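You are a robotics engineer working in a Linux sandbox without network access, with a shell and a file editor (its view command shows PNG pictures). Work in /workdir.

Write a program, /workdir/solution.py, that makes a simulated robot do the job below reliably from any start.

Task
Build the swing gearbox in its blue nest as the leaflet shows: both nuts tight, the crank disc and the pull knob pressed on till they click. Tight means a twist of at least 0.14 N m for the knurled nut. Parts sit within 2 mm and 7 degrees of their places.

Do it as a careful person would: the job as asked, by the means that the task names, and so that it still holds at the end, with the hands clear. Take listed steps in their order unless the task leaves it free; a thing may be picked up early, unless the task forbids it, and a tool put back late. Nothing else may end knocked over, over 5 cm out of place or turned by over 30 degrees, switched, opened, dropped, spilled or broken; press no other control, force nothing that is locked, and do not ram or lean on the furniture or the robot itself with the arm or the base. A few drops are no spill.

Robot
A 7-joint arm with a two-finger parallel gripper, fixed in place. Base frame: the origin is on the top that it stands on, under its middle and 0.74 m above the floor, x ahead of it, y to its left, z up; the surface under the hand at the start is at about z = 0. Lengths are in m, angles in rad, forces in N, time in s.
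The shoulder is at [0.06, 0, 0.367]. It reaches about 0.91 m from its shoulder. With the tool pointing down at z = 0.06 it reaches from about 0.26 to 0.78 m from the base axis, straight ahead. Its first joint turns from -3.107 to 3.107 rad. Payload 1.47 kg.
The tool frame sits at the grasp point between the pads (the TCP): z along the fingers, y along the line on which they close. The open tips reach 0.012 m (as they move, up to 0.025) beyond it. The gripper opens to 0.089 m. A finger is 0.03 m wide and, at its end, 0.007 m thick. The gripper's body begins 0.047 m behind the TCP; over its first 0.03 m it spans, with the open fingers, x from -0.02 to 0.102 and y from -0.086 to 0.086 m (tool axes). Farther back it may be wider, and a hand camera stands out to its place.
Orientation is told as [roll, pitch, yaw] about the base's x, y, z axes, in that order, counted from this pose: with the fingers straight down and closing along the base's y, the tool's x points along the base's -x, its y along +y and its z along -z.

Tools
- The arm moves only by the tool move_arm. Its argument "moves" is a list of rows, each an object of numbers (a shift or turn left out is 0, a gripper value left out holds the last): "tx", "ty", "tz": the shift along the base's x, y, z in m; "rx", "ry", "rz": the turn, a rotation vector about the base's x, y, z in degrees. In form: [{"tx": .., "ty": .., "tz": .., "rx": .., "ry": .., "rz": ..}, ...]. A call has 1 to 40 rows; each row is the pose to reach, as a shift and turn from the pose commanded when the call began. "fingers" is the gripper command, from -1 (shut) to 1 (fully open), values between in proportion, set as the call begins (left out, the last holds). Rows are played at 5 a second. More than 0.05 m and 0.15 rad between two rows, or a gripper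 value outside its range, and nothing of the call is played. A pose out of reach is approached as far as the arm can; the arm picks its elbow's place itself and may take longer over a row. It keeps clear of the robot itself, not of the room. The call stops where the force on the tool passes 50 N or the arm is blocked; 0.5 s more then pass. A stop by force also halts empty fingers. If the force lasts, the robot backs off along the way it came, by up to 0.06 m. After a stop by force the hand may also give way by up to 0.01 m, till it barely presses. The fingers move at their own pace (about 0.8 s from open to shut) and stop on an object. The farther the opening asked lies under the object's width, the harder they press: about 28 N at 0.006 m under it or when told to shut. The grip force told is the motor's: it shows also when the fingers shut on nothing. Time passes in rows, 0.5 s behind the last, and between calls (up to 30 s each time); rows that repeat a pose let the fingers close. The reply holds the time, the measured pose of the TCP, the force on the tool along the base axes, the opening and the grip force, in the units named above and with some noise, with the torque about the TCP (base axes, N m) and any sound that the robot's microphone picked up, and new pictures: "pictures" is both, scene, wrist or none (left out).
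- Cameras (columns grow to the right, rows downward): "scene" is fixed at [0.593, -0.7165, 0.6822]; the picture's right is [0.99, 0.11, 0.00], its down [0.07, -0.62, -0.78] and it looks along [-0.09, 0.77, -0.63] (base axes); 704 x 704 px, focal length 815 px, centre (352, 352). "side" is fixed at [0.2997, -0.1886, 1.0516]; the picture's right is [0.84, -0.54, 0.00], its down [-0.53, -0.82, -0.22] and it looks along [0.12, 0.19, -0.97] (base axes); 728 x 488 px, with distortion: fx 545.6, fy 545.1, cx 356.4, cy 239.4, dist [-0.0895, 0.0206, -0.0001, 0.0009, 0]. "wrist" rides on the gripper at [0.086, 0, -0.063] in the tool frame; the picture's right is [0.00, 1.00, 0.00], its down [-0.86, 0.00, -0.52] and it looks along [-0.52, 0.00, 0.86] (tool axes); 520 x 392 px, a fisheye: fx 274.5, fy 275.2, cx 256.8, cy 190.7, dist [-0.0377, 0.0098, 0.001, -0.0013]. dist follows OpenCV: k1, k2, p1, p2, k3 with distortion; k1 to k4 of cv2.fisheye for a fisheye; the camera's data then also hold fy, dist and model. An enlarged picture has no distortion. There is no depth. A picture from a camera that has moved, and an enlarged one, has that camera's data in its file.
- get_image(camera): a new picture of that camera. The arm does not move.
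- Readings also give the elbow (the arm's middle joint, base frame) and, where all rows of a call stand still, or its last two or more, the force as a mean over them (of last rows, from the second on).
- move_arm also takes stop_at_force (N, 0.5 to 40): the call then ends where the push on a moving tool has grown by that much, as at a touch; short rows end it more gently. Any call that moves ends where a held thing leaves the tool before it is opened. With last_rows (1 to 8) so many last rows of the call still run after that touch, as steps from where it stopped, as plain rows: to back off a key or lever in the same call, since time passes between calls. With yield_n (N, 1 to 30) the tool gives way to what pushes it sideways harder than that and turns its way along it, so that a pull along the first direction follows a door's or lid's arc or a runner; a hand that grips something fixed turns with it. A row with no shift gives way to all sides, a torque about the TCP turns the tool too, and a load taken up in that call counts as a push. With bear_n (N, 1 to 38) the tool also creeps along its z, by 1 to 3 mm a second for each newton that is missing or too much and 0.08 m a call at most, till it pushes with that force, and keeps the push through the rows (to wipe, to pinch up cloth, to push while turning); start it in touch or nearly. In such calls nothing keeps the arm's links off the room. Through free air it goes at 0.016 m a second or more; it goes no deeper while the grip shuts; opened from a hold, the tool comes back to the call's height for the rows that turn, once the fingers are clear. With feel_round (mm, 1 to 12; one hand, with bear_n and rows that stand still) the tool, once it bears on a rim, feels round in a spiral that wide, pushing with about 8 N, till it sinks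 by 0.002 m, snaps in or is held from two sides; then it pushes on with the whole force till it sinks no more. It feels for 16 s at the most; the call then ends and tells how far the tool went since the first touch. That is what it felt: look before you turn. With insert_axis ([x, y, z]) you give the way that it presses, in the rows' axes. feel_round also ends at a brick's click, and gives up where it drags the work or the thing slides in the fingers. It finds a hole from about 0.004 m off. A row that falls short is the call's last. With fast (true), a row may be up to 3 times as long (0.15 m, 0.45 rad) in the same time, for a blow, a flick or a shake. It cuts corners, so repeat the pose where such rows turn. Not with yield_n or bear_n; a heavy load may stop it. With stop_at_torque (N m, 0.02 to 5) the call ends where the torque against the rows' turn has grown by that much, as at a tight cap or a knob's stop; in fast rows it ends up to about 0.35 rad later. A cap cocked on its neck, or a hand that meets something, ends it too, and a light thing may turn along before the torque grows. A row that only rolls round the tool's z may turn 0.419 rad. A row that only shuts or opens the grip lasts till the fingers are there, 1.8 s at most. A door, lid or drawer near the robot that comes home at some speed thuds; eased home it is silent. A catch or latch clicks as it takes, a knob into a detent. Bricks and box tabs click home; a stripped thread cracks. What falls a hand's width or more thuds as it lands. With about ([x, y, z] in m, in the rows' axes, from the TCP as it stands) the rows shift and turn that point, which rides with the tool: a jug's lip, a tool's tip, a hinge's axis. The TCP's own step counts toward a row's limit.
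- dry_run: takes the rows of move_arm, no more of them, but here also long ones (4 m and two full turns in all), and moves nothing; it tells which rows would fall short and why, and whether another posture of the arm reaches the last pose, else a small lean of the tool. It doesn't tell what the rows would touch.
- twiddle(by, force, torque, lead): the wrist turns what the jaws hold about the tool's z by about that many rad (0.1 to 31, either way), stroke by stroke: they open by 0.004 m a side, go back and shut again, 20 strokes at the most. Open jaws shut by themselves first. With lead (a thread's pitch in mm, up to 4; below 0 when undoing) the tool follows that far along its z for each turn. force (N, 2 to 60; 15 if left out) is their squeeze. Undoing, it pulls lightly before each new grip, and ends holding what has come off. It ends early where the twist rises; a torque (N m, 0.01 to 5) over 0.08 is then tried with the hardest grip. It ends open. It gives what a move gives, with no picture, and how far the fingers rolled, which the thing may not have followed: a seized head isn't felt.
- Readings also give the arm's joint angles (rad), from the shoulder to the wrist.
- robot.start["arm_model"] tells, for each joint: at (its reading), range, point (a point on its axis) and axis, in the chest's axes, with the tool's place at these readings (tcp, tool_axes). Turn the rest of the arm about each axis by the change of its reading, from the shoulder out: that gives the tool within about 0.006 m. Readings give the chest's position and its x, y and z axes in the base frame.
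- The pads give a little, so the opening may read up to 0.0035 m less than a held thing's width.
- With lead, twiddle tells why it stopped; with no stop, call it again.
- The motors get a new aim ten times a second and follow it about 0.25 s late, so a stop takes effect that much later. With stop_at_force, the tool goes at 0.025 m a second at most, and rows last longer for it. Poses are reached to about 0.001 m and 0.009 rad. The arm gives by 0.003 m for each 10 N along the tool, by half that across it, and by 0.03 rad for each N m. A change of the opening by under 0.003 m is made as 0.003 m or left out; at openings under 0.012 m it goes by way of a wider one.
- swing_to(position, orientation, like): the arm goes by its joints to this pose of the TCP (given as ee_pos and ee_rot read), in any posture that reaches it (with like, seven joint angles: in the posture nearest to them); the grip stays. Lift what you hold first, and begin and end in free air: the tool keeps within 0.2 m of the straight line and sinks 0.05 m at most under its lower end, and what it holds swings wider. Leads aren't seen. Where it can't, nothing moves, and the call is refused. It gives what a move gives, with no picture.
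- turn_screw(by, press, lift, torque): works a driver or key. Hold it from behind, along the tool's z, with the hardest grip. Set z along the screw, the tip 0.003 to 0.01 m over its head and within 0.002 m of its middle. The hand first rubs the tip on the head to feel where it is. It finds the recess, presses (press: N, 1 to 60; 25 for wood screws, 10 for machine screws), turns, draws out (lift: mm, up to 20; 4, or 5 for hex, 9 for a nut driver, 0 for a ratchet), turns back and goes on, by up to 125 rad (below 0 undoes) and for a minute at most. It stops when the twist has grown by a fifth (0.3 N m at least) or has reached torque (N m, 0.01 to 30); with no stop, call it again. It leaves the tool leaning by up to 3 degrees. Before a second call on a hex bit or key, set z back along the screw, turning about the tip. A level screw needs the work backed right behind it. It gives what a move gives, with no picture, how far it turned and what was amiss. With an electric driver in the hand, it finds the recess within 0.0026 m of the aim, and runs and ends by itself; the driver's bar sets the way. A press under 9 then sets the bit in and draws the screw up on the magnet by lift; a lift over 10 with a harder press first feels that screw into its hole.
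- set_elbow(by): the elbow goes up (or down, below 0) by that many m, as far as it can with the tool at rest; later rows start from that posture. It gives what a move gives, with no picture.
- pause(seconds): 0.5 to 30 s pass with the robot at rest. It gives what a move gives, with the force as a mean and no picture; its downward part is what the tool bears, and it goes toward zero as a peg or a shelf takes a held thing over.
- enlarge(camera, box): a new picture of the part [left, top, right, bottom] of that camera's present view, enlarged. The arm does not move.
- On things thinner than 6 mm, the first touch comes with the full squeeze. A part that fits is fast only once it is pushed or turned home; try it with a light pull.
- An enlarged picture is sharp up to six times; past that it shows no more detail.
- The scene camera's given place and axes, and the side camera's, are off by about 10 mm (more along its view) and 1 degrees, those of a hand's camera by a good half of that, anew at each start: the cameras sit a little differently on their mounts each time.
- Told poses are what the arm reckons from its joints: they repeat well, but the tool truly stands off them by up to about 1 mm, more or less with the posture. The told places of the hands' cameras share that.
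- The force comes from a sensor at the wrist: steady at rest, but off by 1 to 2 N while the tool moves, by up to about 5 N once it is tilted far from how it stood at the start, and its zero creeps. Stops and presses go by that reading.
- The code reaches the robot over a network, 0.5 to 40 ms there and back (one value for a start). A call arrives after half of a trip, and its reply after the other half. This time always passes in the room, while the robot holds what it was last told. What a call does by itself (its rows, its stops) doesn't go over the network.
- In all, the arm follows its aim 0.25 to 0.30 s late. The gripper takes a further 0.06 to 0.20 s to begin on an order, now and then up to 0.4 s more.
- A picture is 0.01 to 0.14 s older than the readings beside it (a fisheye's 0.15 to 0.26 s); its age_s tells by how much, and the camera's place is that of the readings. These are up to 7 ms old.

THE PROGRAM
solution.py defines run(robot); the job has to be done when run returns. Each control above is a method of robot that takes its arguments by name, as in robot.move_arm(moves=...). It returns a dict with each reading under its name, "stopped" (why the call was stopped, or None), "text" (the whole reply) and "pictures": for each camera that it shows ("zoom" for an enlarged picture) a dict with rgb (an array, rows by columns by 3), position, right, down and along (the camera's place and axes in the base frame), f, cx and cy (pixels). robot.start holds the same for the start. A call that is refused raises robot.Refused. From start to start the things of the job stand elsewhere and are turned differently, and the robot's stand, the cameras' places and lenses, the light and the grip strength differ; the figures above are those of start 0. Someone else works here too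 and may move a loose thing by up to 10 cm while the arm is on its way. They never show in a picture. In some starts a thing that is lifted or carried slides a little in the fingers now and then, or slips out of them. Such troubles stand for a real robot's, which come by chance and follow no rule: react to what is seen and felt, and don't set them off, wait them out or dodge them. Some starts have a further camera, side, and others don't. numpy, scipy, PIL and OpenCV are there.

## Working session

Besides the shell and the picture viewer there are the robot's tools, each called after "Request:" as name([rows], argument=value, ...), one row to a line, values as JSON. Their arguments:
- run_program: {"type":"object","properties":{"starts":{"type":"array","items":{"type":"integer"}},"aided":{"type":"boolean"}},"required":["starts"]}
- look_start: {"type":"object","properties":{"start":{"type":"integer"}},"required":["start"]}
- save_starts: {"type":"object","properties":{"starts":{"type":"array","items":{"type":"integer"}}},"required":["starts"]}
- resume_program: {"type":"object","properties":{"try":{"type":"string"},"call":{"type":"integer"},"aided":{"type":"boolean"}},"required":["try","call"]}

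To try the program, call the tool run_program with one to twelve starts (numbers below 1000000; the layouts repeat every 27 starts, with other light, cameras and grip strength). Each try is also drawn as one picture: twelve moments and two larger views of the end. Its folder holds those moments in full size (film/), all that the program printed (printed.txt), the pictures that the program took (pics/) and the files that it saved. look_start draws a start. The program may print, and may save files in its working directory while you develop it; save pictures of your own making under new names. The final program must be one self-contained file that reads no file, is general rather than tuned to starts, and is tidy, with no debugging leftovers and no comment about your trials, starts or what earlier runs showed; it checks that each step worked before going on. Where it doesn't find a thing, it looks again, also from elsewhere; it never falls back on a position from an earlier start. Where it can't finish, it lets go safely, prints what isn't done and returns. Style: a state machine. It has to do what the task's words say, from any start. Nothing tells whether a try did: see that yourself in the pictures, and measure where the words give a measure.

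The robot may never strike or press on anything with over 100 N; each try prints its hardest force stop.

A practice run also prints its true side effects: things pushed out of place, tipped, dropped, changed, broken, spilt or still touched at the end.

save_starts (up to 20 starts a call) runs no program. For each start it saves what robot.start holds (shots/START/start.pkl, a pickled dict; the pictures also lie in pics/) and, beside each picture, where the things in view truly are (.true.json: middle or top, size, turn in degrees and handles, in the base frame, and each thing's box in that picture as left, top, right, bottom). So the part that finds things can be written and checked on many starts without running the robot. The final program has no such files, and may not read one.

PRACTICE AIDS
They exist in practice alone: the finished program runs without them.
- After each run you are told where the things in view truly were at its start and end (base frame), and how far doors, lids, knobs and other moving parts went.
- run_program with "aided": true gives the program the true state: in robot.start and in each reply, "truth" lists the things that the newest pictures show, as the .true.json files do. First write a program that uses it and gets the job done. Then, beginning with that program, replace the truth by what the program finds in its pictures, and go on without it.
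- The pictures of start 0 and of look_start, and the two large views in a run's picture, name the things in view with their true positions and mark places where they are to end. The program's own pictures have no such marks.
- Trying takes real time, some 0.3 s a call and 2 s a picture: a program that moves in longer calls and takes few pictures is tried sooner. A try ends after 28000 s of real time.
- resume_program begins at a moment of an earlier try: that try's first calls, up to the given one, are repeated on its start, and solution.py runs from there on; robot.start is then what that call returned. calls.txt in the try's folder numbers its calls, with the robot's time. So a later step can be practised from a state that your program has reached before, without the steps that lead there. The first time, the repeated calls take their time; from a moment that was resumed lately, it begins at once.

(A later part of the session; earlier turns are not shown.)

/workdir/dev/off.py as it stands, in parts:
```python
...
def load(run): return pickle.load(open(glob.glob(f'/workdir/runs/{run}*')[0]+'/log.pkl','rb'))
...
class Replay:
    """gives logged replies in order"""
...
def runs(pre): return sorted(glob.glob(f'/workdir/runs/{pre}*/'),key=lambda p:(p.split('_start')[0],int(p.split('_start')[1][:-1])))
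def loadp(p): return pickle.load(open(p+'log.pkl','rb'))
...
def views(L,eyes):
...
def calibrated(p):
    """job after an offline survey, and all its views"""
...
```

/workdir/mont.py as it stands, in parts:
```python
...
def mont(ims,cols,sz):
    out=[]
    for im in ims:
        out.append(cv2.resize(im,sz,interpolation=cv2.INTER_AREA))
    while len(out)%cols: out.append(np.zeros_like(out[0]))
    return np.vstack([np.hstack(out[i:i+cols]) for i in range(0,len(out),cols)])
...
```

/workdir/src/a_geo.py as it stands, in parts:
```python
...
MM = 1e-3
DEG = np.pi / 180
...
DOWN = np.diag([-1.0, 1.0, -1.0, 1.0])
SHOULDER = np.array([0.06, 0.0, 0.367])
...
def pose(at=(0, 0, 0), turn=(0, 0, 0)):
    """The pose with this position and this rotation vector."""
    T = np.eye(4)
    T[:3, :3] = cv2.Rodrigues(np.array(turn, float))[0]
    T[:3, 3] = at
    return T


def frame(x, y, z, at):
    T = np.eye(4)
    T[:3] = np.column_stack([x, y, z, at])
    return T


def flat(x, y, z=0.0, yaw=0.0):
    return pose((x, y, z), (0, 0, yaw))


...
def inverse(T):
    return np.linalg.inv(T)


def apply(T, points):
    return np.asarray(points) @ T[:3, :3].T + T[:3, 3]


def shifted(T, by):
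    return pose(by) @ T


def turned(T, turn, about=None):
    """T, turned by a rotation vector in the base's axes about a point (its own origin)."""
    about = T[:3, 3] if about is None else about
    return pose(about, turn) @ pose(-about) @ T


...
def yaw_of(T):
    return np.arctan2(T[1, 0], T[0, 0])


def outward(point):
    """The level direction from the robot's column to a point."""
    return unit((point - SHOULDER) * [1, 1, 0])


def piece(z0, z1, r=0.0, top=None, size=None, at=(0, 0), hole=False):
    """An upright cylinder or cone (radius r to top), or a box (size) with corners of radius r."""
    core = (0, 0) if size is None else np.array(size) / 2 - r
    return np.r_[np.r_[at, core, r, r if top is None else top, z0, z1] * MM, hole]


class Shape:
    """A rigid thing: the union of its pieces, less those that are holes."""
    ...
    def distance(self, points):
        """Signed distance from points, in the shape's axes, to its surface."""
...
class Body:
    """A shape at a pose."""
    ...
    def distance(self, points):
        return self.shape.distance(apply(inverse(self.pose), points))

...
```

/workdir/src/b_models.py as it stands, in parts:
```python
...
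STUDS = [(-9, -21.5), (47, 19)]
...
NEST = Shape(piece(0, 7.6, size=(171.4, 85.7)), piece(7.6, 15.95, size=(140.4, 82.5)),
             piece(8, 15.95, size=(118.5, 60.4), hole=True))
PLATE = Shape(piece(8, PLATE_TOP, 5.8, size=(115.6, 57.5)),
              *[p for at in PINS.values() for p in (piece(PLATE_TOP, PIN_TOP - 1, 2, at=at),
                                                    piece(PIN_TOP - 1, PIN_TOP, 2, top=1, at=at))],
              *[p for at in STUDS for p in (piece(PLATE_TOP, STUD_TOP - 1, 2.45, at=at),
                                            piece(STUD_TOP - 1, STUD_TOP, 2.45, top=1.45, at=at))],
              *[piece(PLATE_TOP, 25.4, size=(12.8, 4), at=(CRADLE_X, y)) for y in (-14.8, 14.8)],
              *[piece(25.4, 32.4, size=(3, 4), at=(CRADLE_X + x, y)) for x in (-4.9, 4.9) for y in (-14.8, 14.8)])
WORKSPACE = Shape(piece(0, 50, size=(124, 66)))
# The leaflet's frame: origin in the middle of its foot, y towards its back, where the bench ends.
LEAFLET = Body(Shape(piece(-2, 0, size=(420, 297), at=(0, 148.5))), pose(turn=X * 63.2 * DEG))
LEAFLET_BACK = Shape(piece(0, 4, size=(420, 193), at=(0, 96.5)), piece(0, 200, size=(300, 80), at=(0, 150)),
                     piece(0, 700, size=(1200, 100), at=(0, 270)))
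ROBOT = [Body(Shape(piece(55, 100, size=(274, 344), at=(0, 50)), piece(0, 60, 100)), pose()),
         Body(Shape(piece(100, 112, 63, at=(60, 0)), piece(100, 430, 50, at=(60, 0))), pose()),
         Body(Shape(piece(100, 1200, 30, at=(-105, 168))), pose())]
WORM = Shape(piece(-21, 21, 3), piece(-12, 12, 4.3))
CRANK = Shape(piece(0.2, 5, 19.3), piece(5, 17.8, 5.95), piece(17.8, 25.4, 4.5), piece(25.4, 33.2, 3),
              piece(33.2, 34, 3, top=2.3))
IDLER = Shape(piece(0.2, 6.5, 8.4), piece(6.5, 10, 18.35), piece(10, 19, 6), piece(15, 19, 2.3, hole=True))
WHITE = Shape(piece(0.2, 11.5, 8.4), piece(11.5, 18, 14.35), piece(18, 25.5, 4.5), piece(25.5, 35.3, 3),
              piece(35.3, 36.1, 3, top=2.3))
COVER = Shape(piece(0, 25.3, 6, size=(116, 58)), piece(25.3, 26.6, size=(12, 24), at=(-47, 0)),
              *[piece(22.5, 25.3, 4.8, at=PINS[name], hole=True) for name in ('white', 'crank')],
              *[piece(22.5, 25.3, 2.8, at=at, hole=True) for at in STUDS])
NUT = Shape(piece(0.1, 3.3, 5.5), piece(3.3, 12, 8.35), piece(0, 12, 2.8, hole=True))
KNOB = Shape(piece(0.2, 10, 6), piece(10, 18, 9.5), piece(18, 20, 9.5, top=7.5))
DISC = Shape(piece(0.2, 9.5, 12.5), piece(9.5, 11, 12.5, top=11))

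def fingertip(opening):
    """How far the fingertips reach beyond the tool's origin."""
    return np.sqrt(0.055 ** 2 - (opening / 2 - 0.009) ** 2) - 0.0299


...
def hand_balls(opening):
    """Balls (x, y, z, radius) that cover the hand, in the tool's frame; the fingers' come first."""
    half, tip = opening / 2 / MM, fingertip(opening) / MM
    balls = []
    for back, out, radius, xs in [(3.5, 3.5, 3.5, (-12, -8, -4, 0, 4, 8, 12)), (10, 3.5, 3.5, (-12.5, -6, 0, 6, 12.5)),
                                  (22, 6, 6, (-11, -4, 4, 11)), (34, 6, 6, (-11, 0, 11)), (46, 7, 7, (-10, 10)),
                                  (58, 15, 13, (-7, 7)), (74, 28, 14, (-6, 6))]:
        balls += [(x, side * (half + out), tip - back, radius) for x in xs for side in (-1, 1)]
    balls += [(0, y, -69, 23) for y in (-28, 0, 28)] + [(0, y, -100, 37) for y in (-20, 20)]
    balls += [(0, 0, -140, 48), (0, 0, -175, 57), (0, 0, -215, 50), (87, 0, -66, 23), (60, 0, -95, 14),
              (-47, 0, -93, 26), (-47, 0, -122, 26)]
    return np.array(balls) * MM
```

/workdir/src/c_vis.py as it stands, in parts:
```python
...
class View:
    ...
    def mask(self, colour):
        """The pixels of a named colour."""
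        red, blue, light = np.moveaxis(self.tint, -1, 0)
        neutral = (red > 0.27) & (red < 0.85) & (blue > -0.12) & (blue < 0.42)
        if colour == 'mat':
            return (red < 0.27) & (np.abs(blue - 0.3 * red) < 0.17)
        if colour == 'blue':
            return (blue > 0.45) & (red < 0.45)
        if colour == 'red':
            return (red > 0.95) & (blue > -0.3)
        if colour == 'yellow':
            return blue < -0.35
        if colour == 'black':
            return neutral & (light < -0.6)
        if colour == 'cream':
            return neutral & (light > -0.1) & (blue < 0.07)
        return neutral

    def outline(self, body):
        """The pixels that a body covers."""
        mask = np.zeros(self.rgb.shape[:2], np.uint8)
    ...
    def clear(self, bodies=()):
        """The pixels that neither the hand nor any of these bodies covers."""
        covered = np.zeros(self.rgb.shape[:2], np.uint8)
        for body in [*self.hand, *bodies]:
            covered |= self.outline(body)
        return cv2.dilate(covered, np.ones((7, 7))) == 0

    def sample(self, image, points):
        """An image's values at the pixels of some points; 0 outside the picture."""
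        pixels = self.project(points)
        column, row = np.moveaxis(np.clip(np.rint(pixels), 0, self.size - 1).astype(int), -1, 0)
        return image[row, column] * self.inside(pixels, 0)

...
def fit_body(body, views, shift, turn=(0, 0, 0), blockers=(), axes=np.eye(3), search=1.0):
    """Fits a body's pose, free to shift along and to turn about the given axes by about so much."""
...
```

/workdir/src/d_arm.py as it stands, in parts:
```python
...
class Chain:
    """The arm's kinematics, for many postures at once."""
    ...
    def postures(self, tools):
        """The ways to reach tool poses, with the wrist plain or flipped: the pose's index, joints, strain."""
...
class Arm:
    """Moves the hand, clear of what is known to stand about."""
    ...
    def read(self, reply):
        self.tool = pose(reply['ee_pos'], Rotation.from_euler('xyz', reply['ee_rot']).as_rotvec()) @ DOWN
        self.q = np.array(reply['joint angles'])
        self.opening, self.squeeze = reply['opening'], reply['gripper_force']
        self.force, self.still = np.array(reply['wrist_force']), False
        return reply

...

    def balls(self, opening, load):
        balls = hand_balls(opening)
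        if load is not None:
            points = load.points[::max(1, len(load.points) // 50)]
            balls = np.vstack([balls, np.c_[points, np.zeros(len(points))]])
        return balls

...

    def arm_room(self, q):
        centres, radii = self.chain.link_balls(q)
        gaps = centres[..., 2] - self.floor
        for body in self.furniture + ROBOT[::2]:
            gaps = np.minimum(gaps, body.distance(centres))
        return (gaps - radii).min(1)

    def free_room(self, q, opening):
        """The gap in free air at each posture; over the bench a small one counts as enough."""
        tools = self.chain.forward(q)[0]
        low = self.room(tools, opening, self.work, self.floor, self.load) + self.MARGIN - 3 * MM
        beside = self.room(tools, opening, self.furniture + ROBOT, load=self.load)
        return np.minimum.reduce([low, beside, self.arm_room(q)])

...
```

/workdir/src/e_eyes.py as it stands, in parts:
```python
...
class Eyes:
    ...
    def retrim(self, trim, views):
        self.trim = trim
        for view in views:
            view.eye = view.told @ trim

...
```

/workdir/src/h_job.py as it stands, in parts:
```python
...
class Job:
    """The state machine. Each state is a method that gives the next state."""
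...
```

View /workdir/view/a.png

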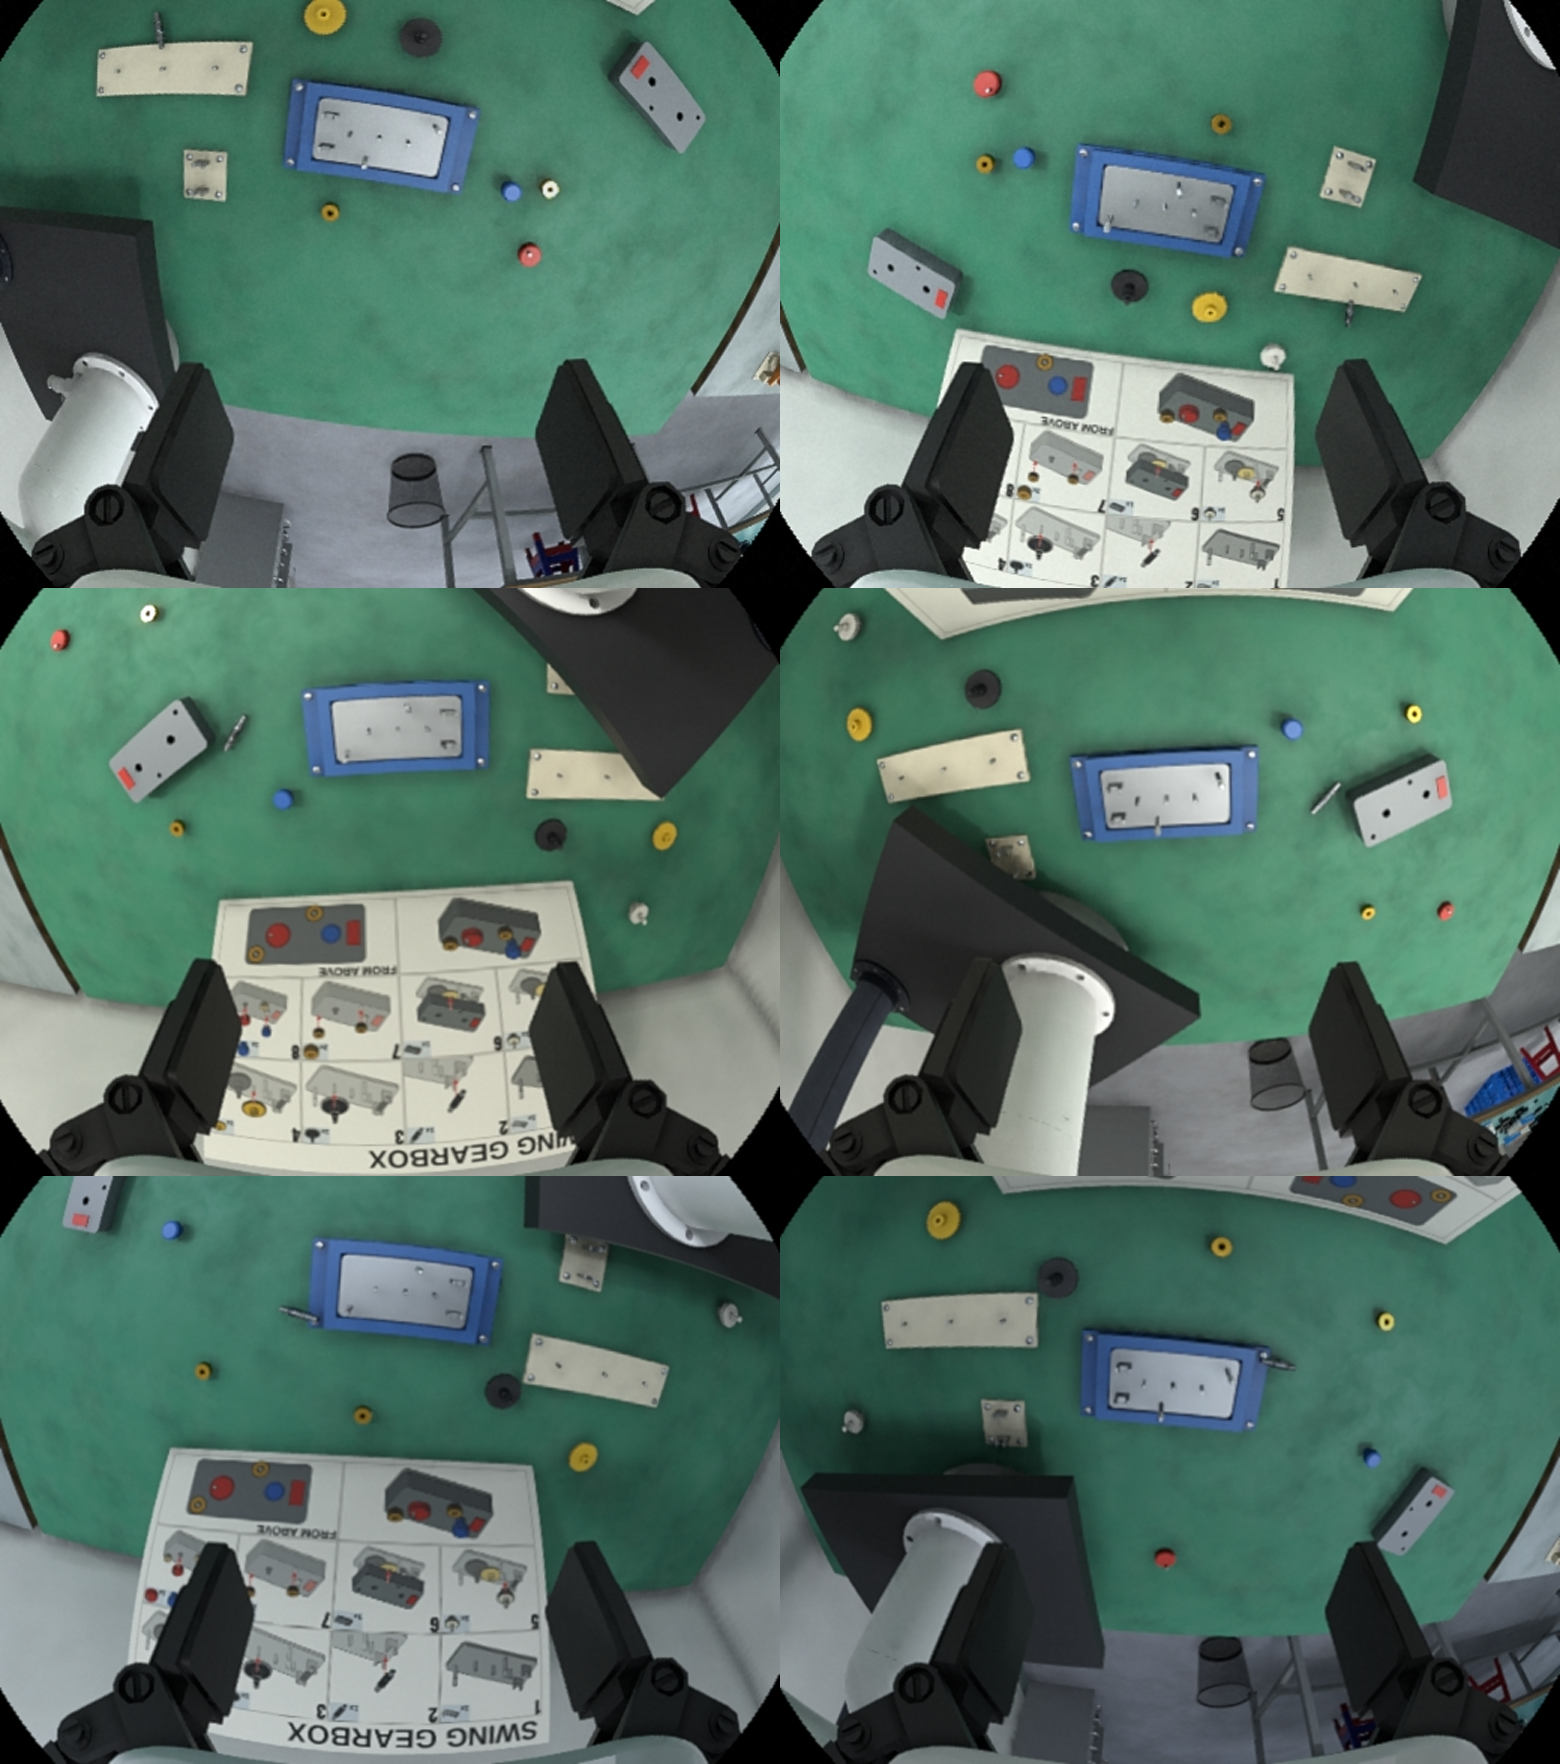

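```bash
cd /workdir && cat dev/layouts.py | head -30; python - <<'E'
from dev.off import *
for run in ('008','009'):
    L=load(run)
    for i,(n,t,r) in enumerate(L):
        if n=='tw' :
            prev=[x for x in L[:i] if 'ee_pos' in x[2]][-1][2]
            print(run,i,'from',prev['ee_pos'],prev['ee_rot'],prev['joint angles'][6],'to',r['ee_pos'],r['ee_rot'],r['joint angles'][6],r['opening'],r['ft_torque'],r['clock']-prev['clock'])
            print('    ',[l for l in r['text'].split('\n') if not l.startswith(('chest','elbow','joint','ee_','clock','wrist_f','ft_','opening','gripper'))])
E
```

```text
import json,numpy as np,glob,pickle
from dev.base import rz
LAY={}
for s in range(40):
    T=LAY.setdefault(s%27,{})
    for c in ['scene','side','wrist']:
        try: j=json.load(open(f'/workdir/shots/{s}/pics/000_{c}.true.json'))
        except: continue
        for t in j['things']:
            n=t['name']
            if n=='knurled nut':
                if n in T and np.linalg.norm(np.array(T[n]['centre'])-t['centre'])>0.01: n='knurled nut2'
            T.setdefault(n,t)
if __name__=='__main__':
  for s,T in LAY.items():
    o=f'{s:2d} '
    if 'gearbox leaflet' in T:
        l=T['gearbox leaflet']; R=rz(np.radians(l['yaw'])); c=np.array(l['centre'])
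        for n,t in sorted(T.items()):
            d=R.T@(np.array(t['centre'])-c)*1e3
            if n=='gearbox plate': o=o[:3]+f"PL({d[0]:.0f},{d[1]:.0f},{t['yaw']-l['yaw']:.0f}) "+o[3:]
            elif n!='gearbox leaflet' and abs(d[0])<330 and d[1]>-190: o+=f"{n}({d[0]:.0f},{d[1]:.0f}) "
        o+=' robot '+str(np.round((R.T@(np.array([0.06,0,0])-c))[:2]*1e3))
    print(o)
009 115 from [0.4226, 0.0187, 0.0718] [0.002, 0.0, 1.187] 1.166 to [0.4227, 0.019, 0.0705] [0.002, 0.005, -0.393] 2.897 0.0248 [0.04, -0.02, 0.0] 60.5
     ['mean force: [-0.24, -0.13, 0.26]', 'fingers rolled: 17.279', 'strokes: 7']
009 118 from [0.4227, 0.019, 0.0705] [0.002, 0.005, -0.393] 2.897 to [0.4218, 0.0185, 0.0692] [0.015, 0.003, -0.407] 2.943 0.0248 [0.02, -0.04, 0.0] 59.19999999999999
     ['mean force: [-0.18, 0.07, 0.87]', 'fingers rolled: 15.708', 'strokes: 6']
009 121 from [0.4218, 0.0185, 0.0692] [0.015, 0.003, -0.407] 2.943 to [0.4222, 0.0196, 0.0689] [-0.007, -0.018, 1.736] 1.112 0.0253 [0.03, -0.07, 0.0] 34.30000000000001
     ['mean force: [-0.33, -0.25, 0.9]', 'fingers rolled: 4.73', 'strokes: 4', 'stopped: the twist at the wrist rose to the torque asked for']
009 140 from [0.4911, 0.0145, 0.0745] [0.0, 0.0, 1.197] 1.597 to [0.4919, 0.0149, 0.0733] [0.009, -0.004, -0.38] 2.972 0.0255 [-0.01, -0.04, 0.0] 60.19999999999999
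     ['mean force: [-0.44, 0.15, 1.02]', 'fingers rolled: 17.279', 'strokes: 7']
009 143 from [0.4919, 0.0149, 0.0733] [0.009, -0.004, -0.38] 2.972 to [0.4917, 0.0154, 0.0721] [0.006, -0.009, -0.384] 2.976 0.0248 [0.0, -0.01, -0.01] 59.900000000000034
     ['mean force: [-0.08, -0.06, 1.12]', 'fingers rolled: 15.708', 'strokes: 6']
009 146 from [0.4917, 0.0154, 0.0721] [0.006, -0.009, -0.384] 2.976 to [0.4912, 0.0158, 0.0723] [-0.012, 0.006, 1.948] 0.99 0.0253 [-0.01, -0.03, -0.01] 34.39999999999998
     ['mean force: [-0.09, -0.03, 0.99]', 'fingers rolled: 4.712', 'strokes: 4', 'stopped: the twist at the wrist rose to the torque asked for']
```

```bash
cd /workdir && cat > dev/t_reach.py <<'E'
from dev.off import *
from dev.layouts import LAY
for s,T in sorted(LAY.items()):
    if 'gearbox plate' not in T: print(s,'no plate'); continue
    st=pickle.load(open(f'shots/{s}/start.pkl','rb')); ch=Chain(st)
    P=flat(*T['gearbox plate']['centre'][:2],0,T['gearbox plate']['yaw']*DEG); o=f"{s:2d} r={np.linalg.norm(P[:2,3]-SHOULDER[:2]):.3f} "
    for nm,at,z in [('worm',(-44.8,0),0.05),('crank',(26,0),0.046),('cover',(0,0),0.043),('n1',STUDS[0],0.07),('n2',STUDS[1],0.07),('n2hi',STUDS[1],0.1),('wormhi',(-44.8,0),0.09)]:
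        tools=[P@flat(at[0]*MM,at[1]*MM,z,a*DEG)@DOWN for a in range(0,360,30)]
        i,q,sn=ch.postures(tools)
        pl=np.abs(q[:,4])<1.5
        o+=f" {nm}:{len(set(i[pl]))}/{len(set(i[~pl]))}"+(f"({sn[pl].min():.1f})" if pl.any() else '')
    print(o)
E
python -m dev.t_reach
```

```text
 0 r=0.384  worm:12/12(0.0) crank:12/12(0.0) cover:12/12(0.0) n1:12/12(0.0) n2:12/12(0.0) n2hi:12/12(0.0) wormhi:12/12(0.0)
 1 r=0.392  worm:12/12(0.0) crank:12/12(0.0) cover:12/12(0.0) n1:12/12(0.0) n2:12/12(0.0) n2hi:12/12(0.0) wormhi:12/12(0.0)
 2 r=0.476  worm:12/12(0.0) crank:12/12(0.0) cover:12/12(0.0) n1:12/12(0.0) n2:12/12(0.0) n2hi:12/12(0.0) wormhi:12/12(0.0)
 3 r=0.409  worm:12/12(0.0) crank:12/12(0.0) cover:12/12(0.0) n1:12/12(0.0) n2:12/12(0.0) n2hi:12/12(0.0) wormhi:12/12(0.0)
 4 r=0.513  worm:12/12(0.0) crank:12/12(0.0) cover:12/12(0.0) n1:12/12(0.0) n2:12/12(0.0) n2hi:12/12(0.0) wormhi:12/12(0.0)
 5 r=0.245  worm:12/12(1.1) crank:12/12(0.2) cover:12/12(0.4) n1:1/12(2.8) n2:12/12(0.1) n2hi:11/12(0.1) wormhi:0/12
 6 r=0.209  worm:0/12 crank:12/12(1.0) cover:12/12(1.7) n1:1/12(4.8) n2:12/12(0.5) n2hi:12/12(0.8) wormhi:0/12
 7 r=0.260  worm:12/12(1.0) crank:12/12(0.1) cover:12/12(0.2) n1:12/12(1.2) n2:12/12(0.0) n2hi:11/12(0.0) wormhi:0/12
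 8 r=0.202  worm:0/12 crank:12/12(1.2) cover:11/12(2.1) n1:0/12 n2:12/12(0.8) n2hi:12/12(1.1) wormhi:0/12
 9 r=0.408  worm:12/12(0.0) crank:12/12(0.0) cover:12/12(0.0) n1:12/12(0.0) n2:12/12(0.0) n2hi:12/12(0.0) wormhi:12/12(0.0)
10 r=0.229  worm:12/12(1.1) crank:12/12(0.7) cover:12/12(0.9) n1:0/12 n2:12/12(0.3) n2hi:11/12(0.4) wormhi:0/12
11 r=0.228  worm:11/12(2.0) crank:12/12(0.4) cover:12/12(0.9) n1:0/12 n2:12/12(0.1) n2hi:12/12(0.2) wormhi:0/12
12 r=0.319  worm:12/12(0.0) crank:12/12(0.0) cover:12/12(0.0) n1:12/12(0.0) n2:12/12(0.0) n2hi:12/12(0.0) wormhi:12/12(0.1)
13 no plate
14 r=0.382  worm:12/12(0.0) crank:12/12(0.0) cover:12/12(0.0) n1:12/12(0.0) n2:12/12(0.0) n2hi:12/12(0.0) wormhi:12/12(0.0)
15 r=0.248  worm:12/12(0.6) crank:12/12(0.2) cover:12/12(0.3) n1:12/12(2.0) n2:12/12(0.1) n2hi:11/12(0.1) wormhi:11/12(1.6)
16 r=0.397  worm:12/12(0.0) crank:12/12(0.0) cover:12/12(0.0) n1:12/12(0.0) n2:12/12(0.0) n2hi:12/12(0.0) wormhi:12/12(0.0)
17 r=0.512  worm:12/12(0.0) crank:12/12(0.0) cover:12/12(0.0) n1:12/12(0.0) n2:12/12(0.0) n2hi:12/12(0.0) wormhi:12/12(0.0)
18 r=0.249  worm:12/12(1.1) crank:12/12(0.1) cover:12/12(0.3) n1:12/12(1.9) n2:12/12(0.0) n2hi:11/12(0.0) wormhi:0/12
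19 r=0.475  worm:12/12(0.0) crank:12/12(0.0) cover:12/12(0.0) n1:12/12(0.0) n2:12/12(0.0) n2hi:12/12(0.0) wormhi:12/12(0.0)
20 r=0.456  worm:12/12(0.0) crank:12/12(0.0) cover:12/12(0.0) n1:12/12(0.0) n2:12/12(0.0) n2hi:12/12(0.0) wormhi:12/12(0.0)
21 r=0.395  worm:12/12(0.0) crank:12/12(0.0) cover:12/12(0.0) n1:12/12(0.0) n2:12/12(0.0) n2hi:12/12(0.0) wormhi:12/12(0.0)
22 r=0.395  worm:12/12(0.0) crank:12/12(0.0) cover:12/12(0.0) n1:12/12(0.0) n2:12/12(0.0) n2hi:12/12(0.0) wormhi:12/12(0.0)
23 r=0.382  worm:12/12(0.0) crank:12/12(0.0) cover:12/12(0.0) n1:12/12(0.0) n2:12/12(0.0) n2hi:12/12(0.0) wormhi:12/12(0.0)
24 r=0.277  worm:12/12(0.3) crank:12/12(0.0) cover:12/12(0.1) n1:12/12(0.5) n2:12/12(0.0) n2hi:12/12(0.0) wormhi:11/12(0.6)
25 r=0.286  worm:12/12(0.2) crank:12/12(0.0) cover:12/12(0.0) n1:12/12(0.2) n2:12/12(0.0) n2hi:12/12(0.0) wormhi:11/12(0.3)
26 r=0.480  worm:12/12(0.0) crank:12/12(0.0) cover:12/12(0.0) n1:12/12(0.0) n2:12/12(0.0) n2hi:12/12(0.0) wormhi:12/12(0.0)
```

```bash
cd /workdir && cat >> src/b_models.py <<'E'
E
python - <<'E'
import re
p='/workdir/src/b_models.py'; s=open(p).read()
s=s.replace("WORKSPACE = Shape(","""RACKS = Shape(piece(0, 6, size=(180, 52), at=(-220, 50)), piece(0, 6, size=(48, 52), at=(-170, -60)),
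              *[piece(6, 21, 2, at=(-220 + x, 50)) for x in (-57, 0, 57)],
              *[piece(6, 24, size=(12.8, 4), at=(-170, -60 + y)) for y in (-14.8, 14.8)])
WORKSPACE = Shape(""")
open(p,'w').write(s)
E
cat > dev/t_tint.py <<'E'
from dev.off import *
TOP=Shape(piece(5.9,6,size=(150,30),at=(-220,50)))
for p in runs('011'):
    j,V=calibrated(p); o=p[-8:]
    T={}
    for v in V[5:]:
        t=v.tag[0]; T.setdefault(t['name'],np.array(t['centre']))
    for v in j.overview:
        m=v.outline(Body(TOP,j.nest.pose))&v.clear(ROBOT)
        if m.sum()>50: o+=f" cream{np.median(v.tint[m],0)} sd{np.std(v.tint[m],0)[1]:.2f}"
        c=T['worm gear']; m=v.outline(Body(Shape(piece(-1,0,11)),pose(c)))
        if m.sum()>10: o+=f" white{np.median(v.tint[m],0)}"
    b,s=fit_body(Body(RACKS,j.nest.pose),j.overview,(3*MM,3*MM,0.1*MM),(0,0,0.5*DEG),ROBOT)
    print(o,apply(inverse(j.nest.pose),b.middle)/MM-RACKS.middle/MM,round(s,2))
E
python -m dev.t_tint
```

```text
start30/ cream[0.55 0.08 0.4 ] sd0.00 cream[0.58 0.08 0.36] sd0.00 white[0.56 0.15 0.43] [ 0.71 -0.19 -0.07] 0.64
start33/ cream[0.57 0.09 0.42] sd0.00 white[0.53 0.14 0.2 ] cream[0.54 0.08 0.39] sd0.01 white[0.51 0.14 0.2 ] [ 0.13 -0.24 -0.08] 0.63
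start34/ cream[0.59 0.08 0.4 ] sd0.00 white[0.56 0.14 0.01] cream[0.56 0.07 0.37] sd0.00 white[0.53 0.12 0.02] [ 0.14  0.27 -0.06] 0.62
start35/ cream[0.55 0.08 0.39] sd0.00 white[0.53 0.15 0.24] cream[0.53 0.07 0.36] sd0.01 [ 0.72 -0.21 -0.06] 0.62
start37/ cream[0.56 0.09 0.43] sd0.03 white[0.54 0.15 0.43] cream[0.53 0.08 0.36] sd0.03 white[0.51 0.14 0.45] [ 0.28 -0.08 -0.04] 0.66
start40/ cream[0.56 0.08 0.45] sd0.00 white[0.54 0.15 0.43] cream[0.58 0.09 0.49] sd0.01 white[0.56 0.15 0.58] [ 0.75  0.03 -0.05] 0.66
start41/ cream[0.56 0.08 0.39] sd0.01 white[0.54 0.15 0.41] cream[0.54 0.08 0.38] sd0.01 white[0.51 0.15 0.5 ] [ 0.46  0.09 -0.09] 0.6
start42/ cream[0.54 0.08 0.4 ] sd0.00 white[0.52 0.14 0.36] cream[0.53 0.08 0.39] sd0.00 white[0.51 0.14 0.4 ] [ 0.31  0.09 -0.05] 0.67
start43/ cream[0.58 0.08 0.29] sd0.02 white[0.56 0.14 0.25] cream[0.55 0.08 0.39] sd0.02 white[0.53 0.13 0.36] [ 0.51  0.5  -0.1 ] 0.55
start45/ cream[0.57 0.08 0.35] sd0.02 white[0.55 0.15 0.38] cream[0.55 0.08 0.4 ] sd0.01 white[0.53 0.14 0.36] [ 0.83 -0.14 -0.08] 0.59
start48/ cream[0.57 0.09 0.37] sd0.02 white[0.55 0.15 0.43] cream[0.55 0.08 0.34] sd0.02 white[0.53 0.14 0.37] [ 0.79  0.03 -0.06] 0.57
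start52/ cream[0.57 0.08 0.44] sd0.01 white[0.54 0.15 0.51] cream[0.54 0.08 0.46] sd0.01 white[0.52 0.15 0.53] [ 0.49 -0.01 -0.08] 0.6
```

```bash
cd /workdir && cat > dev/t_reach.py <<'E'
from dev.off import *
j,V=calibrated('runs/011_start40/'); ch=j.arm.chain; P=j.plate.pose; print(P[:3,3],yaw_of(P)/DEG,np.linalg.norm(P[:2,3]-SHOULDER[:2]))
for nm,at,z in [('worm',(-44.8,0),0.05),('crank',(26,0),0.046),('crankhi',(26,0),0.08),('cover',(0,0),0.043),('n1',STUDS[0],0.07),('n2',STUDS[1],0.07),('n2hi',STUDS[1],0.1),('wormhi',(-44.8,0),0.09)]:
    o=f"{nm} r={np.linalg.norm(apply(P,(at[0]*MM,at[1]*MM,0))[:2]-SHOULDER[:2]):.3f}"
    for lean in (0,3,6,10):
        tools=[P@flat(at[0]*MM,at[1]*MM,z,a*DEG)@DOWN for a in range(0,360,30)]
        tools=[turned(T,np.cross(outward(T[:3,3]),Z)*lean*DEG) for T in tools]
        i,q,sn=ch.postures(tools); pl=np.abs(q[:,4])<1.5
        o+=f" lean{lean}:{len(set(i[pl]))}/{len(set(i[~pl]))}"+(f"({sn[pl].min():.1f} q4={q[pl][:,3].mean():.2f})" if pl.any() else '')
    print(o)
for v in V[5::2]:
    t=v.tag[0]; print(t['name'],t['centre'],round(np.linalg.norm(np.array(t['centre'][:2])-SHOULDER[:2]),3))
E
python -m dev.t_reach
```

```text
[0.77 0.08 0.  ] 177.34378030097048 0.7172510050741155
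worm r=0.762 lean0:0/0 lean3:0/0 lean6:0/0 lean10:1/0(0.5 q4=0.51)
crank r=0.692 lean0:12/0(0.0 q4=1.00) lean3:12/0(0.0 q4=1.12) lean6:12/0(0.0 q4=1.21) lean10:12/0(0.0 q4=1.33)
crankhi r=0.692 lean0:12/0(0.0 q4=1.03) lean3:12/0(0.0 q4=1.15) lean6:12/0(0.0 q4=1.24) lean10:12/0(0.0 q4=1.36)
cover r=0.717 lean0:12/0(0.3 q4=0.59) lean3:12/0(0.0 q4=0.83) lean6:12/0(0.0 q4=0.98) lean10:12/0(0.0 q4=1.13)
n1 r=0.730 lean0:0/0 lean3:12/0(0.2 q4=0.66) lean6:12/0(0.0 q4=0.87) lean10:12/0(0.0 q4=1.04)
n2 r=0.668 lean0:12/0(0.0 q4=1.23) lean3:12/0(0.0 q4=1.32) lean6:12/0(0.0 q4=1.40) lean10:12/0(0.0 q4=1.50)
n2hi r=0.668 lean0:12/0(0.0 q4=1.24) lean3:12/0(0.0 q4=1.33) lean6:12/0(0.0 q4=1.42) lean10:12/0(0.0 q4=1.51)
wormhi r=0.762 lean0:0/0 lean3:0/0 lean6:0/0 lean10:12/0(0.3 q4=0.60)
idler gear [0.755, -0.036, 0.01] 0.696
crank gear [0.895, -0.032, 0.017] 0.836
worm gear [0.637, 0.046, 0.018] 0.579
pull knob [0.592, 0.07, 0.01] 0.537
steel worm [0.629, 0.203, 0.004] 0.604
knurled nut [0.66, 0.268, 0.006] 0.657
knurled nut [0.58, 0.27, 0.006] 0.586
crank disc [0.74, 0.235, 0.009] 0.719
gearbox cover [0.428, 0.08, 0.014] 0.377
```

```bash
cd /workdir && python - <<'E'
p='src/b_models.py'; s=open(p).read()
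s=s.replace("DISC = Shape(piece(0.2, 9.5, 12.5), piece(9.5, 11, 12.5, top=11))","DISC = Shape(piece(0.2, 9.5, 12.5), piece(9.5, 11, 12.5, top=11), piece(11, 18, 2, at=(8, 0)))")
s=s.replace("""    balls = []
    for back""","""    balls = [(x, side * (half + out), tip, 0) for x in (-14.5, 14.5) for side in (-1, 1) for out in (0, 7)]
    for back""")
s=s.replace("cover the hand, in the tool's frame; the fingers' come first.","cover the hand, in the tool's frame.")
s+='''

def room(tools, opening, bodies, floor=-1.0, load=None):
    """The least gap between the hand with its load, at each pose, and these bodies or a level floor."""
    tools, balls = np.asarray(tools), hand_balls(opening)
    if load is not None:
        points = load.points[::max(1, len(load.points) // 50)]
        balls = np.vstack([balls, np.c_[points, np.zeros(len(points))]])
    centres = balls[:, :3] @ tools[:, :3, :3].transpose(0, 2, 1) + tools[:, None, :3, 3]
    gaps = centres[..., 2] - floor
    for body in bodies:
        gaps = np.minimum(gaps, body.distance(centres))
    return (gaps - balls[:, 3]).min(1)


@dataclass
class Grip:
    """A way to hold a part: the tool's pose in the part's frame, its pitch against the part, its demerit."""
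    width: float
    tool: np.ndarray
    pitch: float
    cost: float


def grips(shape, width, height, length, reach, cost=0.0, turn=(0, 0, 0),
          pitches=(0, 3, 8, 14, 22, 32, 45, 60, 75, 90, 105, 120, 135)):
    """The grips that pinch a part along an upright line of this length, with the tips about reach past its middle."""
    middle, tip = pose(height * MM * Z, turn), fingertip(width * MM)
    line = apply(middle, np.outer(np.linspace(-0.5, 0.5, 21) * length * MM, Z))
    wider = [Body(Shape(p), pose()) for p in shape.pieces if p[4] > (width / 2 + 0.5) * MM]
    found = []
    for pitch, slide, share in itertools.product({s * p for p in pitches for s in (1, -1)}, (0, -6, 6, -11, 11),
                                                 (1, 0.55, 0.1)):
        tool = middle @ pose(turn=Y * pitch * DEG) @ DOWN @ pose((slide * MM, 0, share * reach * MM - tip))
        x, _, z = apply(inverse(tool), line).T
        covered = np.mean((np.abs(x) < 14 * MM) & (z < tip - 0.5 * MM))
        if covered > 0.4 and room([tool], width * MM, wider)[0] > MM:
            found.append(Grip(width * MM, tool, abs(pitch) * DEG,
                              cost + 3 * (1 - covered) + 0.5 * (1 - share) + 0.05 * abs(slide) + 0.03 * abs(pitch)))
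    return found


@dataclass
class Kind:
    """A kind of part. From above it shows its colour at the height face, over this outline (a diameter, or sides)."""
    name: str
    shape: Shape
    colour: str
    face: float
    outline: tuple
    grips: list
    falls: tuple = ()                           # the tilts at which it can lie when it has fallen over
    keyed: bool = False                         # whether its turn about its own axis matters
    rest: tuple = (0, 0, 0)                     # how it is turned when it lies as it should

    def lying(self, place, tilt=0.0):
        """The part at rest on a level surface, with its middle over a place."""
        body = Body(self.shape, pose(turn=Y * tilt * DEG) @ pose(turn=self.rest))
        return Body(self.shape, place @ shifted(body.pose, -np.r_[body.middle[:2], body.points[:, 2].min()]))


WORM_KIND = Kind('steel worm', WORM, 'grey', 4, (42, 8),
                 [g for side in (1, -1) for g in grips(WORM, 42, 0, 6, 3.1, 0, X * side * 90 * DEG, (0,))]
                 + grips(WORM, 8.6, 0, 24, 3.1, pitches=(90,)), rest=Y * 90 * DEG)
CRANK_KIND = Kind('black crank gear', CRANK, 'black', 4, (38,),
                  grips(CRANK, 11.9, 11.4, 12, 4.9) + grips(CRANK, 38.6, 2.7, 4.6, 1.5, 2), (119,))
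IDLER_KIND = Kind('yellow idler gear', IDLER, 'yellow', 9, (36,),
                  grips(IDLER, 12, 14.7, 8, 3.4) + grips(IDLER, 36.7, 8.2, 3.5, 4, 2), (32, 144, 180))
WHITE_KIND = Kind('white gear', WHITE, 'white', 16, (28,),
                  grips(WHITE, 9, 22, 7, 2.4) + grips(WHITE, 28.7, 14.7, 6.5, 4, 1.5), (28, 122))
COVER_KIND = Kind('cover', COVER, 'grey', 14, (116, 58), grips(COVER, 58, 17, 16, 8), (180,), keyed=True)
NUT_KIND = Kind('knurled nut', NUT, 'yellow', 8, (17,), grips(NUT, 16.7, 8, 8, 3.5), (90, 180))
KNOB_KIND = Kind('pull knob', KNOB, 'blue', 15, (20,), grips(KNOB, 19, 14, 8, 5), (70, 90, 180))
DISC_KIND = Kind('crank disc', DISC, 'red', 7, (25,), grips(DISC, 25, 5.5, 8, 3.3), (90, 155), keyed=True)
'''
open(p,'w').write(s)

p='src/c_vis.py'; s=open(p).read()
s=s.replace("""        if colour == 'cream':
            return neutral & (light > -0.1) & (blue < 0.07)
        return neutral
""","""        if colour == 'cream':
            return (red > 0.2) & (red < 0.75) & (blue > -0.2) & (blue < 0.11) & (light > -0.3)
        if colour == 'white':
            return neutral & (light > -0.2)
        return neutral
""")
open(p,'w').write(s)

p='src/d_arm.py'; s=open(p).read()
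a=s.index("    def balls(self"); b=s.index("    def arm_room")
s=s[:a]+s[b:]
s=s.replace("self.room(","room(")
open(p,'w').write(s)
E
cat > src/f_bench.py <<'E'


# ---------------------------------------------------------------- the bench

class Bench:
    """The nest and the racks, what has been built so far, and a grid on which loose things are mapped."""

    CELL = 2 * MM

    def __init__(self, nest, plate, furniture):
        self.nest, self.racks, self.furniture = Body(NEST, nest), Body(RACKS, nest), furniture
        self.plate = plate
        self.built = [Body(PLATE, pose())]      # in the plate's frame
        xs, ys = np.meshgrid(np.arange(-0.6, 0.6, self.CELL), np.arange(-0.5, 0.5, self.CELL))
        self.grid = apply(nest, np.dstack([xs, ys, 0 * xs]))

    def assembly(self, plate=None):
        return [Body(body.shape, (self.plate if plate is None else plate) @ body.pose) for body in self.built]

    def fixtures(self):
        return [self.nest, self.racks, *self.assembly()]

    def surface(self, point):
        """The height of what a part would rest on at this place."""
        column = point * [1, 1, 0] + np.outer(np.arange(0.5, 40) * MM, Z)
        around = column + np.array([X, -X, Y, -Y])[:, None] * 4 * MM
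        solid = np.any([body.distance(around) < 0 for body in self.fixtures()], 0)
        return np.min(np.where(solid, column[:, 2] + 0.5 * MM, 0).max(1))

    def layers(self, view, colour):
        """For each pixel: 0 hidden, 1 background, 2 some loose thing, 3 a loose thing of this colour."""
        background = view.mask('mat') | (view.mask('blue') & ~view.clear([self.nest]))
        background |= view.mask('cream') & ~view.clear([self.racks])
        free = view.clear(ROBOT + self.furniture[:1])
        free &= view.clear(self.assembly()) | (view.mask(colour) if colour in ('yellow', 'red', 'black') else False)
        return np.uint8(free) * (1 + ~background + (~background & view.mask(colour)))

    def stencils(self, outline):
        """For each turn of an outline on the grid: the turn, its inside and a band round it."""
        half = int(np.linalg.norm(outline) * MM / 2 / self.CELL) + 6
        u, v = np.meshgrid(*[np.arange(-half, half + 1) * self.CELL / MM] * 2)
        for yaw in np.arange(0, np.pi, 10 * DEG if len(outline) > 1 else np.pi):
            a, b = u * np.cos(yaw) + v * np.sin(yaw), v * np.cos(yaw) - u * np.sin(yaw)
            out = np.hypot(a, b) - outline[0] / 2
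            if len(outline) > 1:
                out = np.maximum(np.abs(a) - outline[0] / 2, np.abs(b) - outline[1] / 2)
            yield yaw, *[np.float32(mask / mask.sum()) for mask in (out < -0.5, (out > 2.5) & (out < 9))]

    def leads(self, kind, views):
        """The places where these views show something like a part of this kind: (likeness, place), best first."""
        levels = np.array([view.sample(self.layers(view, kind.colour), self.grid + kind.face * MM * Z) for view in views])
        count = (levels > 0).sum(0)
        like = np.float32(np.array([0, 0, 0.45, 1])[levels].sum(0) / np.maximum(count, 1))
        inner, outer = np.where(count, like, np.float32(0.2)), np.where(count, like, np.float32(0.3))
        yaws, scores = zip(*[(yaw, cv2.filter2D(inner, -1, inside) - cv2.filter2D(outer, -1, band))
                             for yaw, inside, band in self.stencils(kind.outline)])
        score, turn, found = np.max(scores, 0), np.argmax(scores, 0), []
        while len(found) < 5 and score.max() > 0.25:
            cell = np.unravel_index(score.argmax(), score.shape)
            point = self.grid[cell]
            found.append((score[cell], flat(*point[:2], self.surface(point), yaw_of(self.nest.pose) + yaws[turn[cell]])))
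            score[np.linalg.norm(self.grid - point, axis=2) < 0.8 * kind.outline[0] * MM] = 0
        return found
E
cat > dev/cache.py <<'E'
from dev.off import *
import os
KN={'steel worm':WORM_KIND,'crank gear':CRANK_KIND,'idler gear':IDLER_KIND,'worm gear':WHITE_KIND,'gearbox cover':COVER_KIND,'knurled nut':NUT_KIND,'pull knob':KNOB_KIND,'crank disc':DISC_KIND}
def setup(p):
    """job with bench, and views; calibration is cached"""
    f=p+'cal.pkl'
    if not os.path.exists(f):
        j,V=calibrated(p); pickle.dump((j.eyes.trim,j.nest.pose,j.plate.pose,j.arm.furniture[1].pose),open(f,'wb'))
    trim,nest,plate,leaf=pickle.load(open(f,'rb'))
    L=loadp(p); j=Job(Replay(L)); j.eyes.retrim(trim,[j.eyes.lens]); V=views(L,j.eyes)
    j.arm.furniture=[Body(LEAFLET.shape,leaf@LEAFLET.pose),Body(LEAFLET_BACK,leaf)]; j.arm.work,j.arm.floor=[Body(WORKSPACE,nest)],Arm.CLUTTER
    j.bench=Bench(nest,plate,j.arm.furniture); j.overview=[V[0],V[2]]; j.L=L
    return j,V
E
cat > dev/t_leads.py <<'E'
from dev.cache import *
for p in runs('011'):
    j,V=setup(p); o=p[-8:-1]; T={}
    for v in V[5::2]: T.setdefault(v.tag[0]['name'],[]).append(np.array(v.tag[0]['centre']))
    t0=time.time()
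    for n,k in KN.items():
        F=j.bench.leads(k,j.overview); o+=' | '+k.shape and '' if 0 else ' | '+n.split()[0 if 'gear' in n.split()[1] else 1][:4]
        for s,P in F[:len(T[n])+1]:
            d=min(np.linalg.norm((c-P[:3,3])[:2]) for c in T[n])/MM
            o+=f" {s:.2f}"+(f"({d:.0f})" if d<15 else 'x')
    print(o,f"{time.time()-t0:.1f}s")
E
time python -m dev.t_leads
```

```text
start30 | worm 0.83x 0.82x | cran 0.90(2) 0.41x | idle 0.94(2) 0.41x | worm 0.83(4) 0.50x | cove 0.74x 0.67x | nut 0.96(1) 0.68(1) 0.46x | knob 0.94(1) 0.42x | disc 0.87(2) 0.41x 2.3s
start33 | worm 0.93(1) 0.91x | cran 0.89(1) 0.40x | idle 0.82(4) 0.42x | worm 0.83(1) 0.53x | cove 0.71x 0.69x | nut 0.90(2) 0.60(1) 0.44x | knob 0.94(0) 0.40x | disc 0.73(3) 0.43x 2.2s
start34 | worm 0.90x 0.86x | cran 0.92(2) 0.41x | idle 0.90(2) 0.42x | worm 0.82(3) 0.49x | cove 0.68x 0.68x | nut 0.98(2) 0.89(1) 0.45x | knob 0.87(2) 0.43x | disc 0.85(4) 0.41x 2.1s
start35 | worm 0.88(2) 0.87x | cran 0.84(3) 0.52x | idle 0.86(2) 0.40x | worm 0.85(1) 0.51x | cove 0.69x 0.69x | nut 0.68(2) 0.68(2) 0.48x | knob 0.89(2) 0.43x | disc 0.94(2) 0.47x 2.2s
start37 | worm 0.91x 0.90x | cran 0.92(3) 0.47x | idle 0.94(1) 0.43x | worm 0.99(1) 0.56x | cove 0.68x 0.67x | nut 0.95(1) 0.68(0) 0.46x | knob 0.88(1) 0.44x | disc 0.80(1) 0.42x 2.3s
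start40 | worm 0.82(2) 0.61x | cran 0.91(1) 0.43x | idle 0.96(1) 0.43x | worm 1.00(2) 0.49x | cove 0.65(7) 0.63x | nut 0.96(1) 0.93(1) 0.47x | knob 0.98(1) 0.44x | disc 0.93(0) 0.42x 2.2s
start41 | worm 0.81(1) 0.70x | cran 0.87(6) 0.42x | idle 0.93(2) 0.40x | worm 0.95(2) 0.49x | cove 0.72x 0.70x | nut 0.71(1) 0.68(2) 0.46x | knob 0.92(0) 0.40x | disc 0.73(6) 0.40x 2.2s
start42 | worm 0.83x 0.83(1) | cran 0.90(1) 0.44x | idle 0.88(2) 0.42x | worm 0.98(2) 0.54x | cove 0.78(3) 0.67x | nut 0.97(1) 0.64(2) 0.46x | knob 0.82(2) 0.45x | disc 0.86(2) 0.42x 2.2s
start43 | worm 0.85x 0.84x | cran 0.87(1) 0.55x | idle 0.87(2) 0.39x | worm 0.83(2) 0.47x | cove 0.73x 0.63x | nut 0.96(2) 0.95(1) 0.44x | knob 0.94(1) 0.40x | disc 0.93(1) 0.40x 2.2s
start45 | worm 0.87(2) 0.85x | cran 0.71(2) 0.49x | idle 0.92(2) 0.42x | worm 0.88(5) 0.62x | cove 0.70x 0.69x | nut 0.73(1) 0.70(1) 0.45x | knob 0.93(0) 0.42x | disc 0.78(2) 0.41x 2.2s
start48 | worm 0.92x 0.89x | cran 0.85(1) 0.35x | idle 0.74(2) 0.40x | worm 0.94(2) 0.47x | cove 0.70(4) 0.70x | nut 0.96(2) 0.79(1) 0.44x | knob 0.84(2) 0.42x | disc 0.88(1) 0.41x 2.3s
start52 | worm 0.94x 0.89x | cran 0.90(0) 0.43x | idle 0.93(1) 0.41x | worm 0.99(1) 0.49x | cove 0.71x 0.70x | nut 0.96(2) 0.80(1) 0.45x | knob 0.90(1) 0.42x | disc 0.87(2) 0.42x 2.2s
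real	0m54.138s
user	1m5.583s
sys	0m0.862s
```

```bash
cd /workdir && cat > dev/t_l2.py <<'E'
from dev.cache import *
ims=[]
for p in runs('011')[:3]:
    j,V=setup(p); b=j.bench
    for k in (WORM_KIND,COVER_KIND):
        lv=np.array([v.sample(b.layers(v,k.colour),b.grid+k.face*MM*Z) for v in j.overview])
        im=np.dstack([lv[0]*80,lv[1]*80,lv.max(0)*80]).astype(np.uint8)
        for s,P in b.leads(k,j.overview):
            q=apply(inverse(b.nest.pose),P[:3,3]); c=(int((q[0]+0.6)/0.002),int((q[1]+0.5)/0.002)); cv2.circle(im,c,12,(0,0,255),1); cv2.putText(im,f'{s:.2f}',c,0,0.5,(0,255,0),1)
        ims.append(im)
cv2.imwrite('view/a.png',mont(ims,2,(600,500)))
E
python -m dev.t_l2
```

```text
(no output)
```

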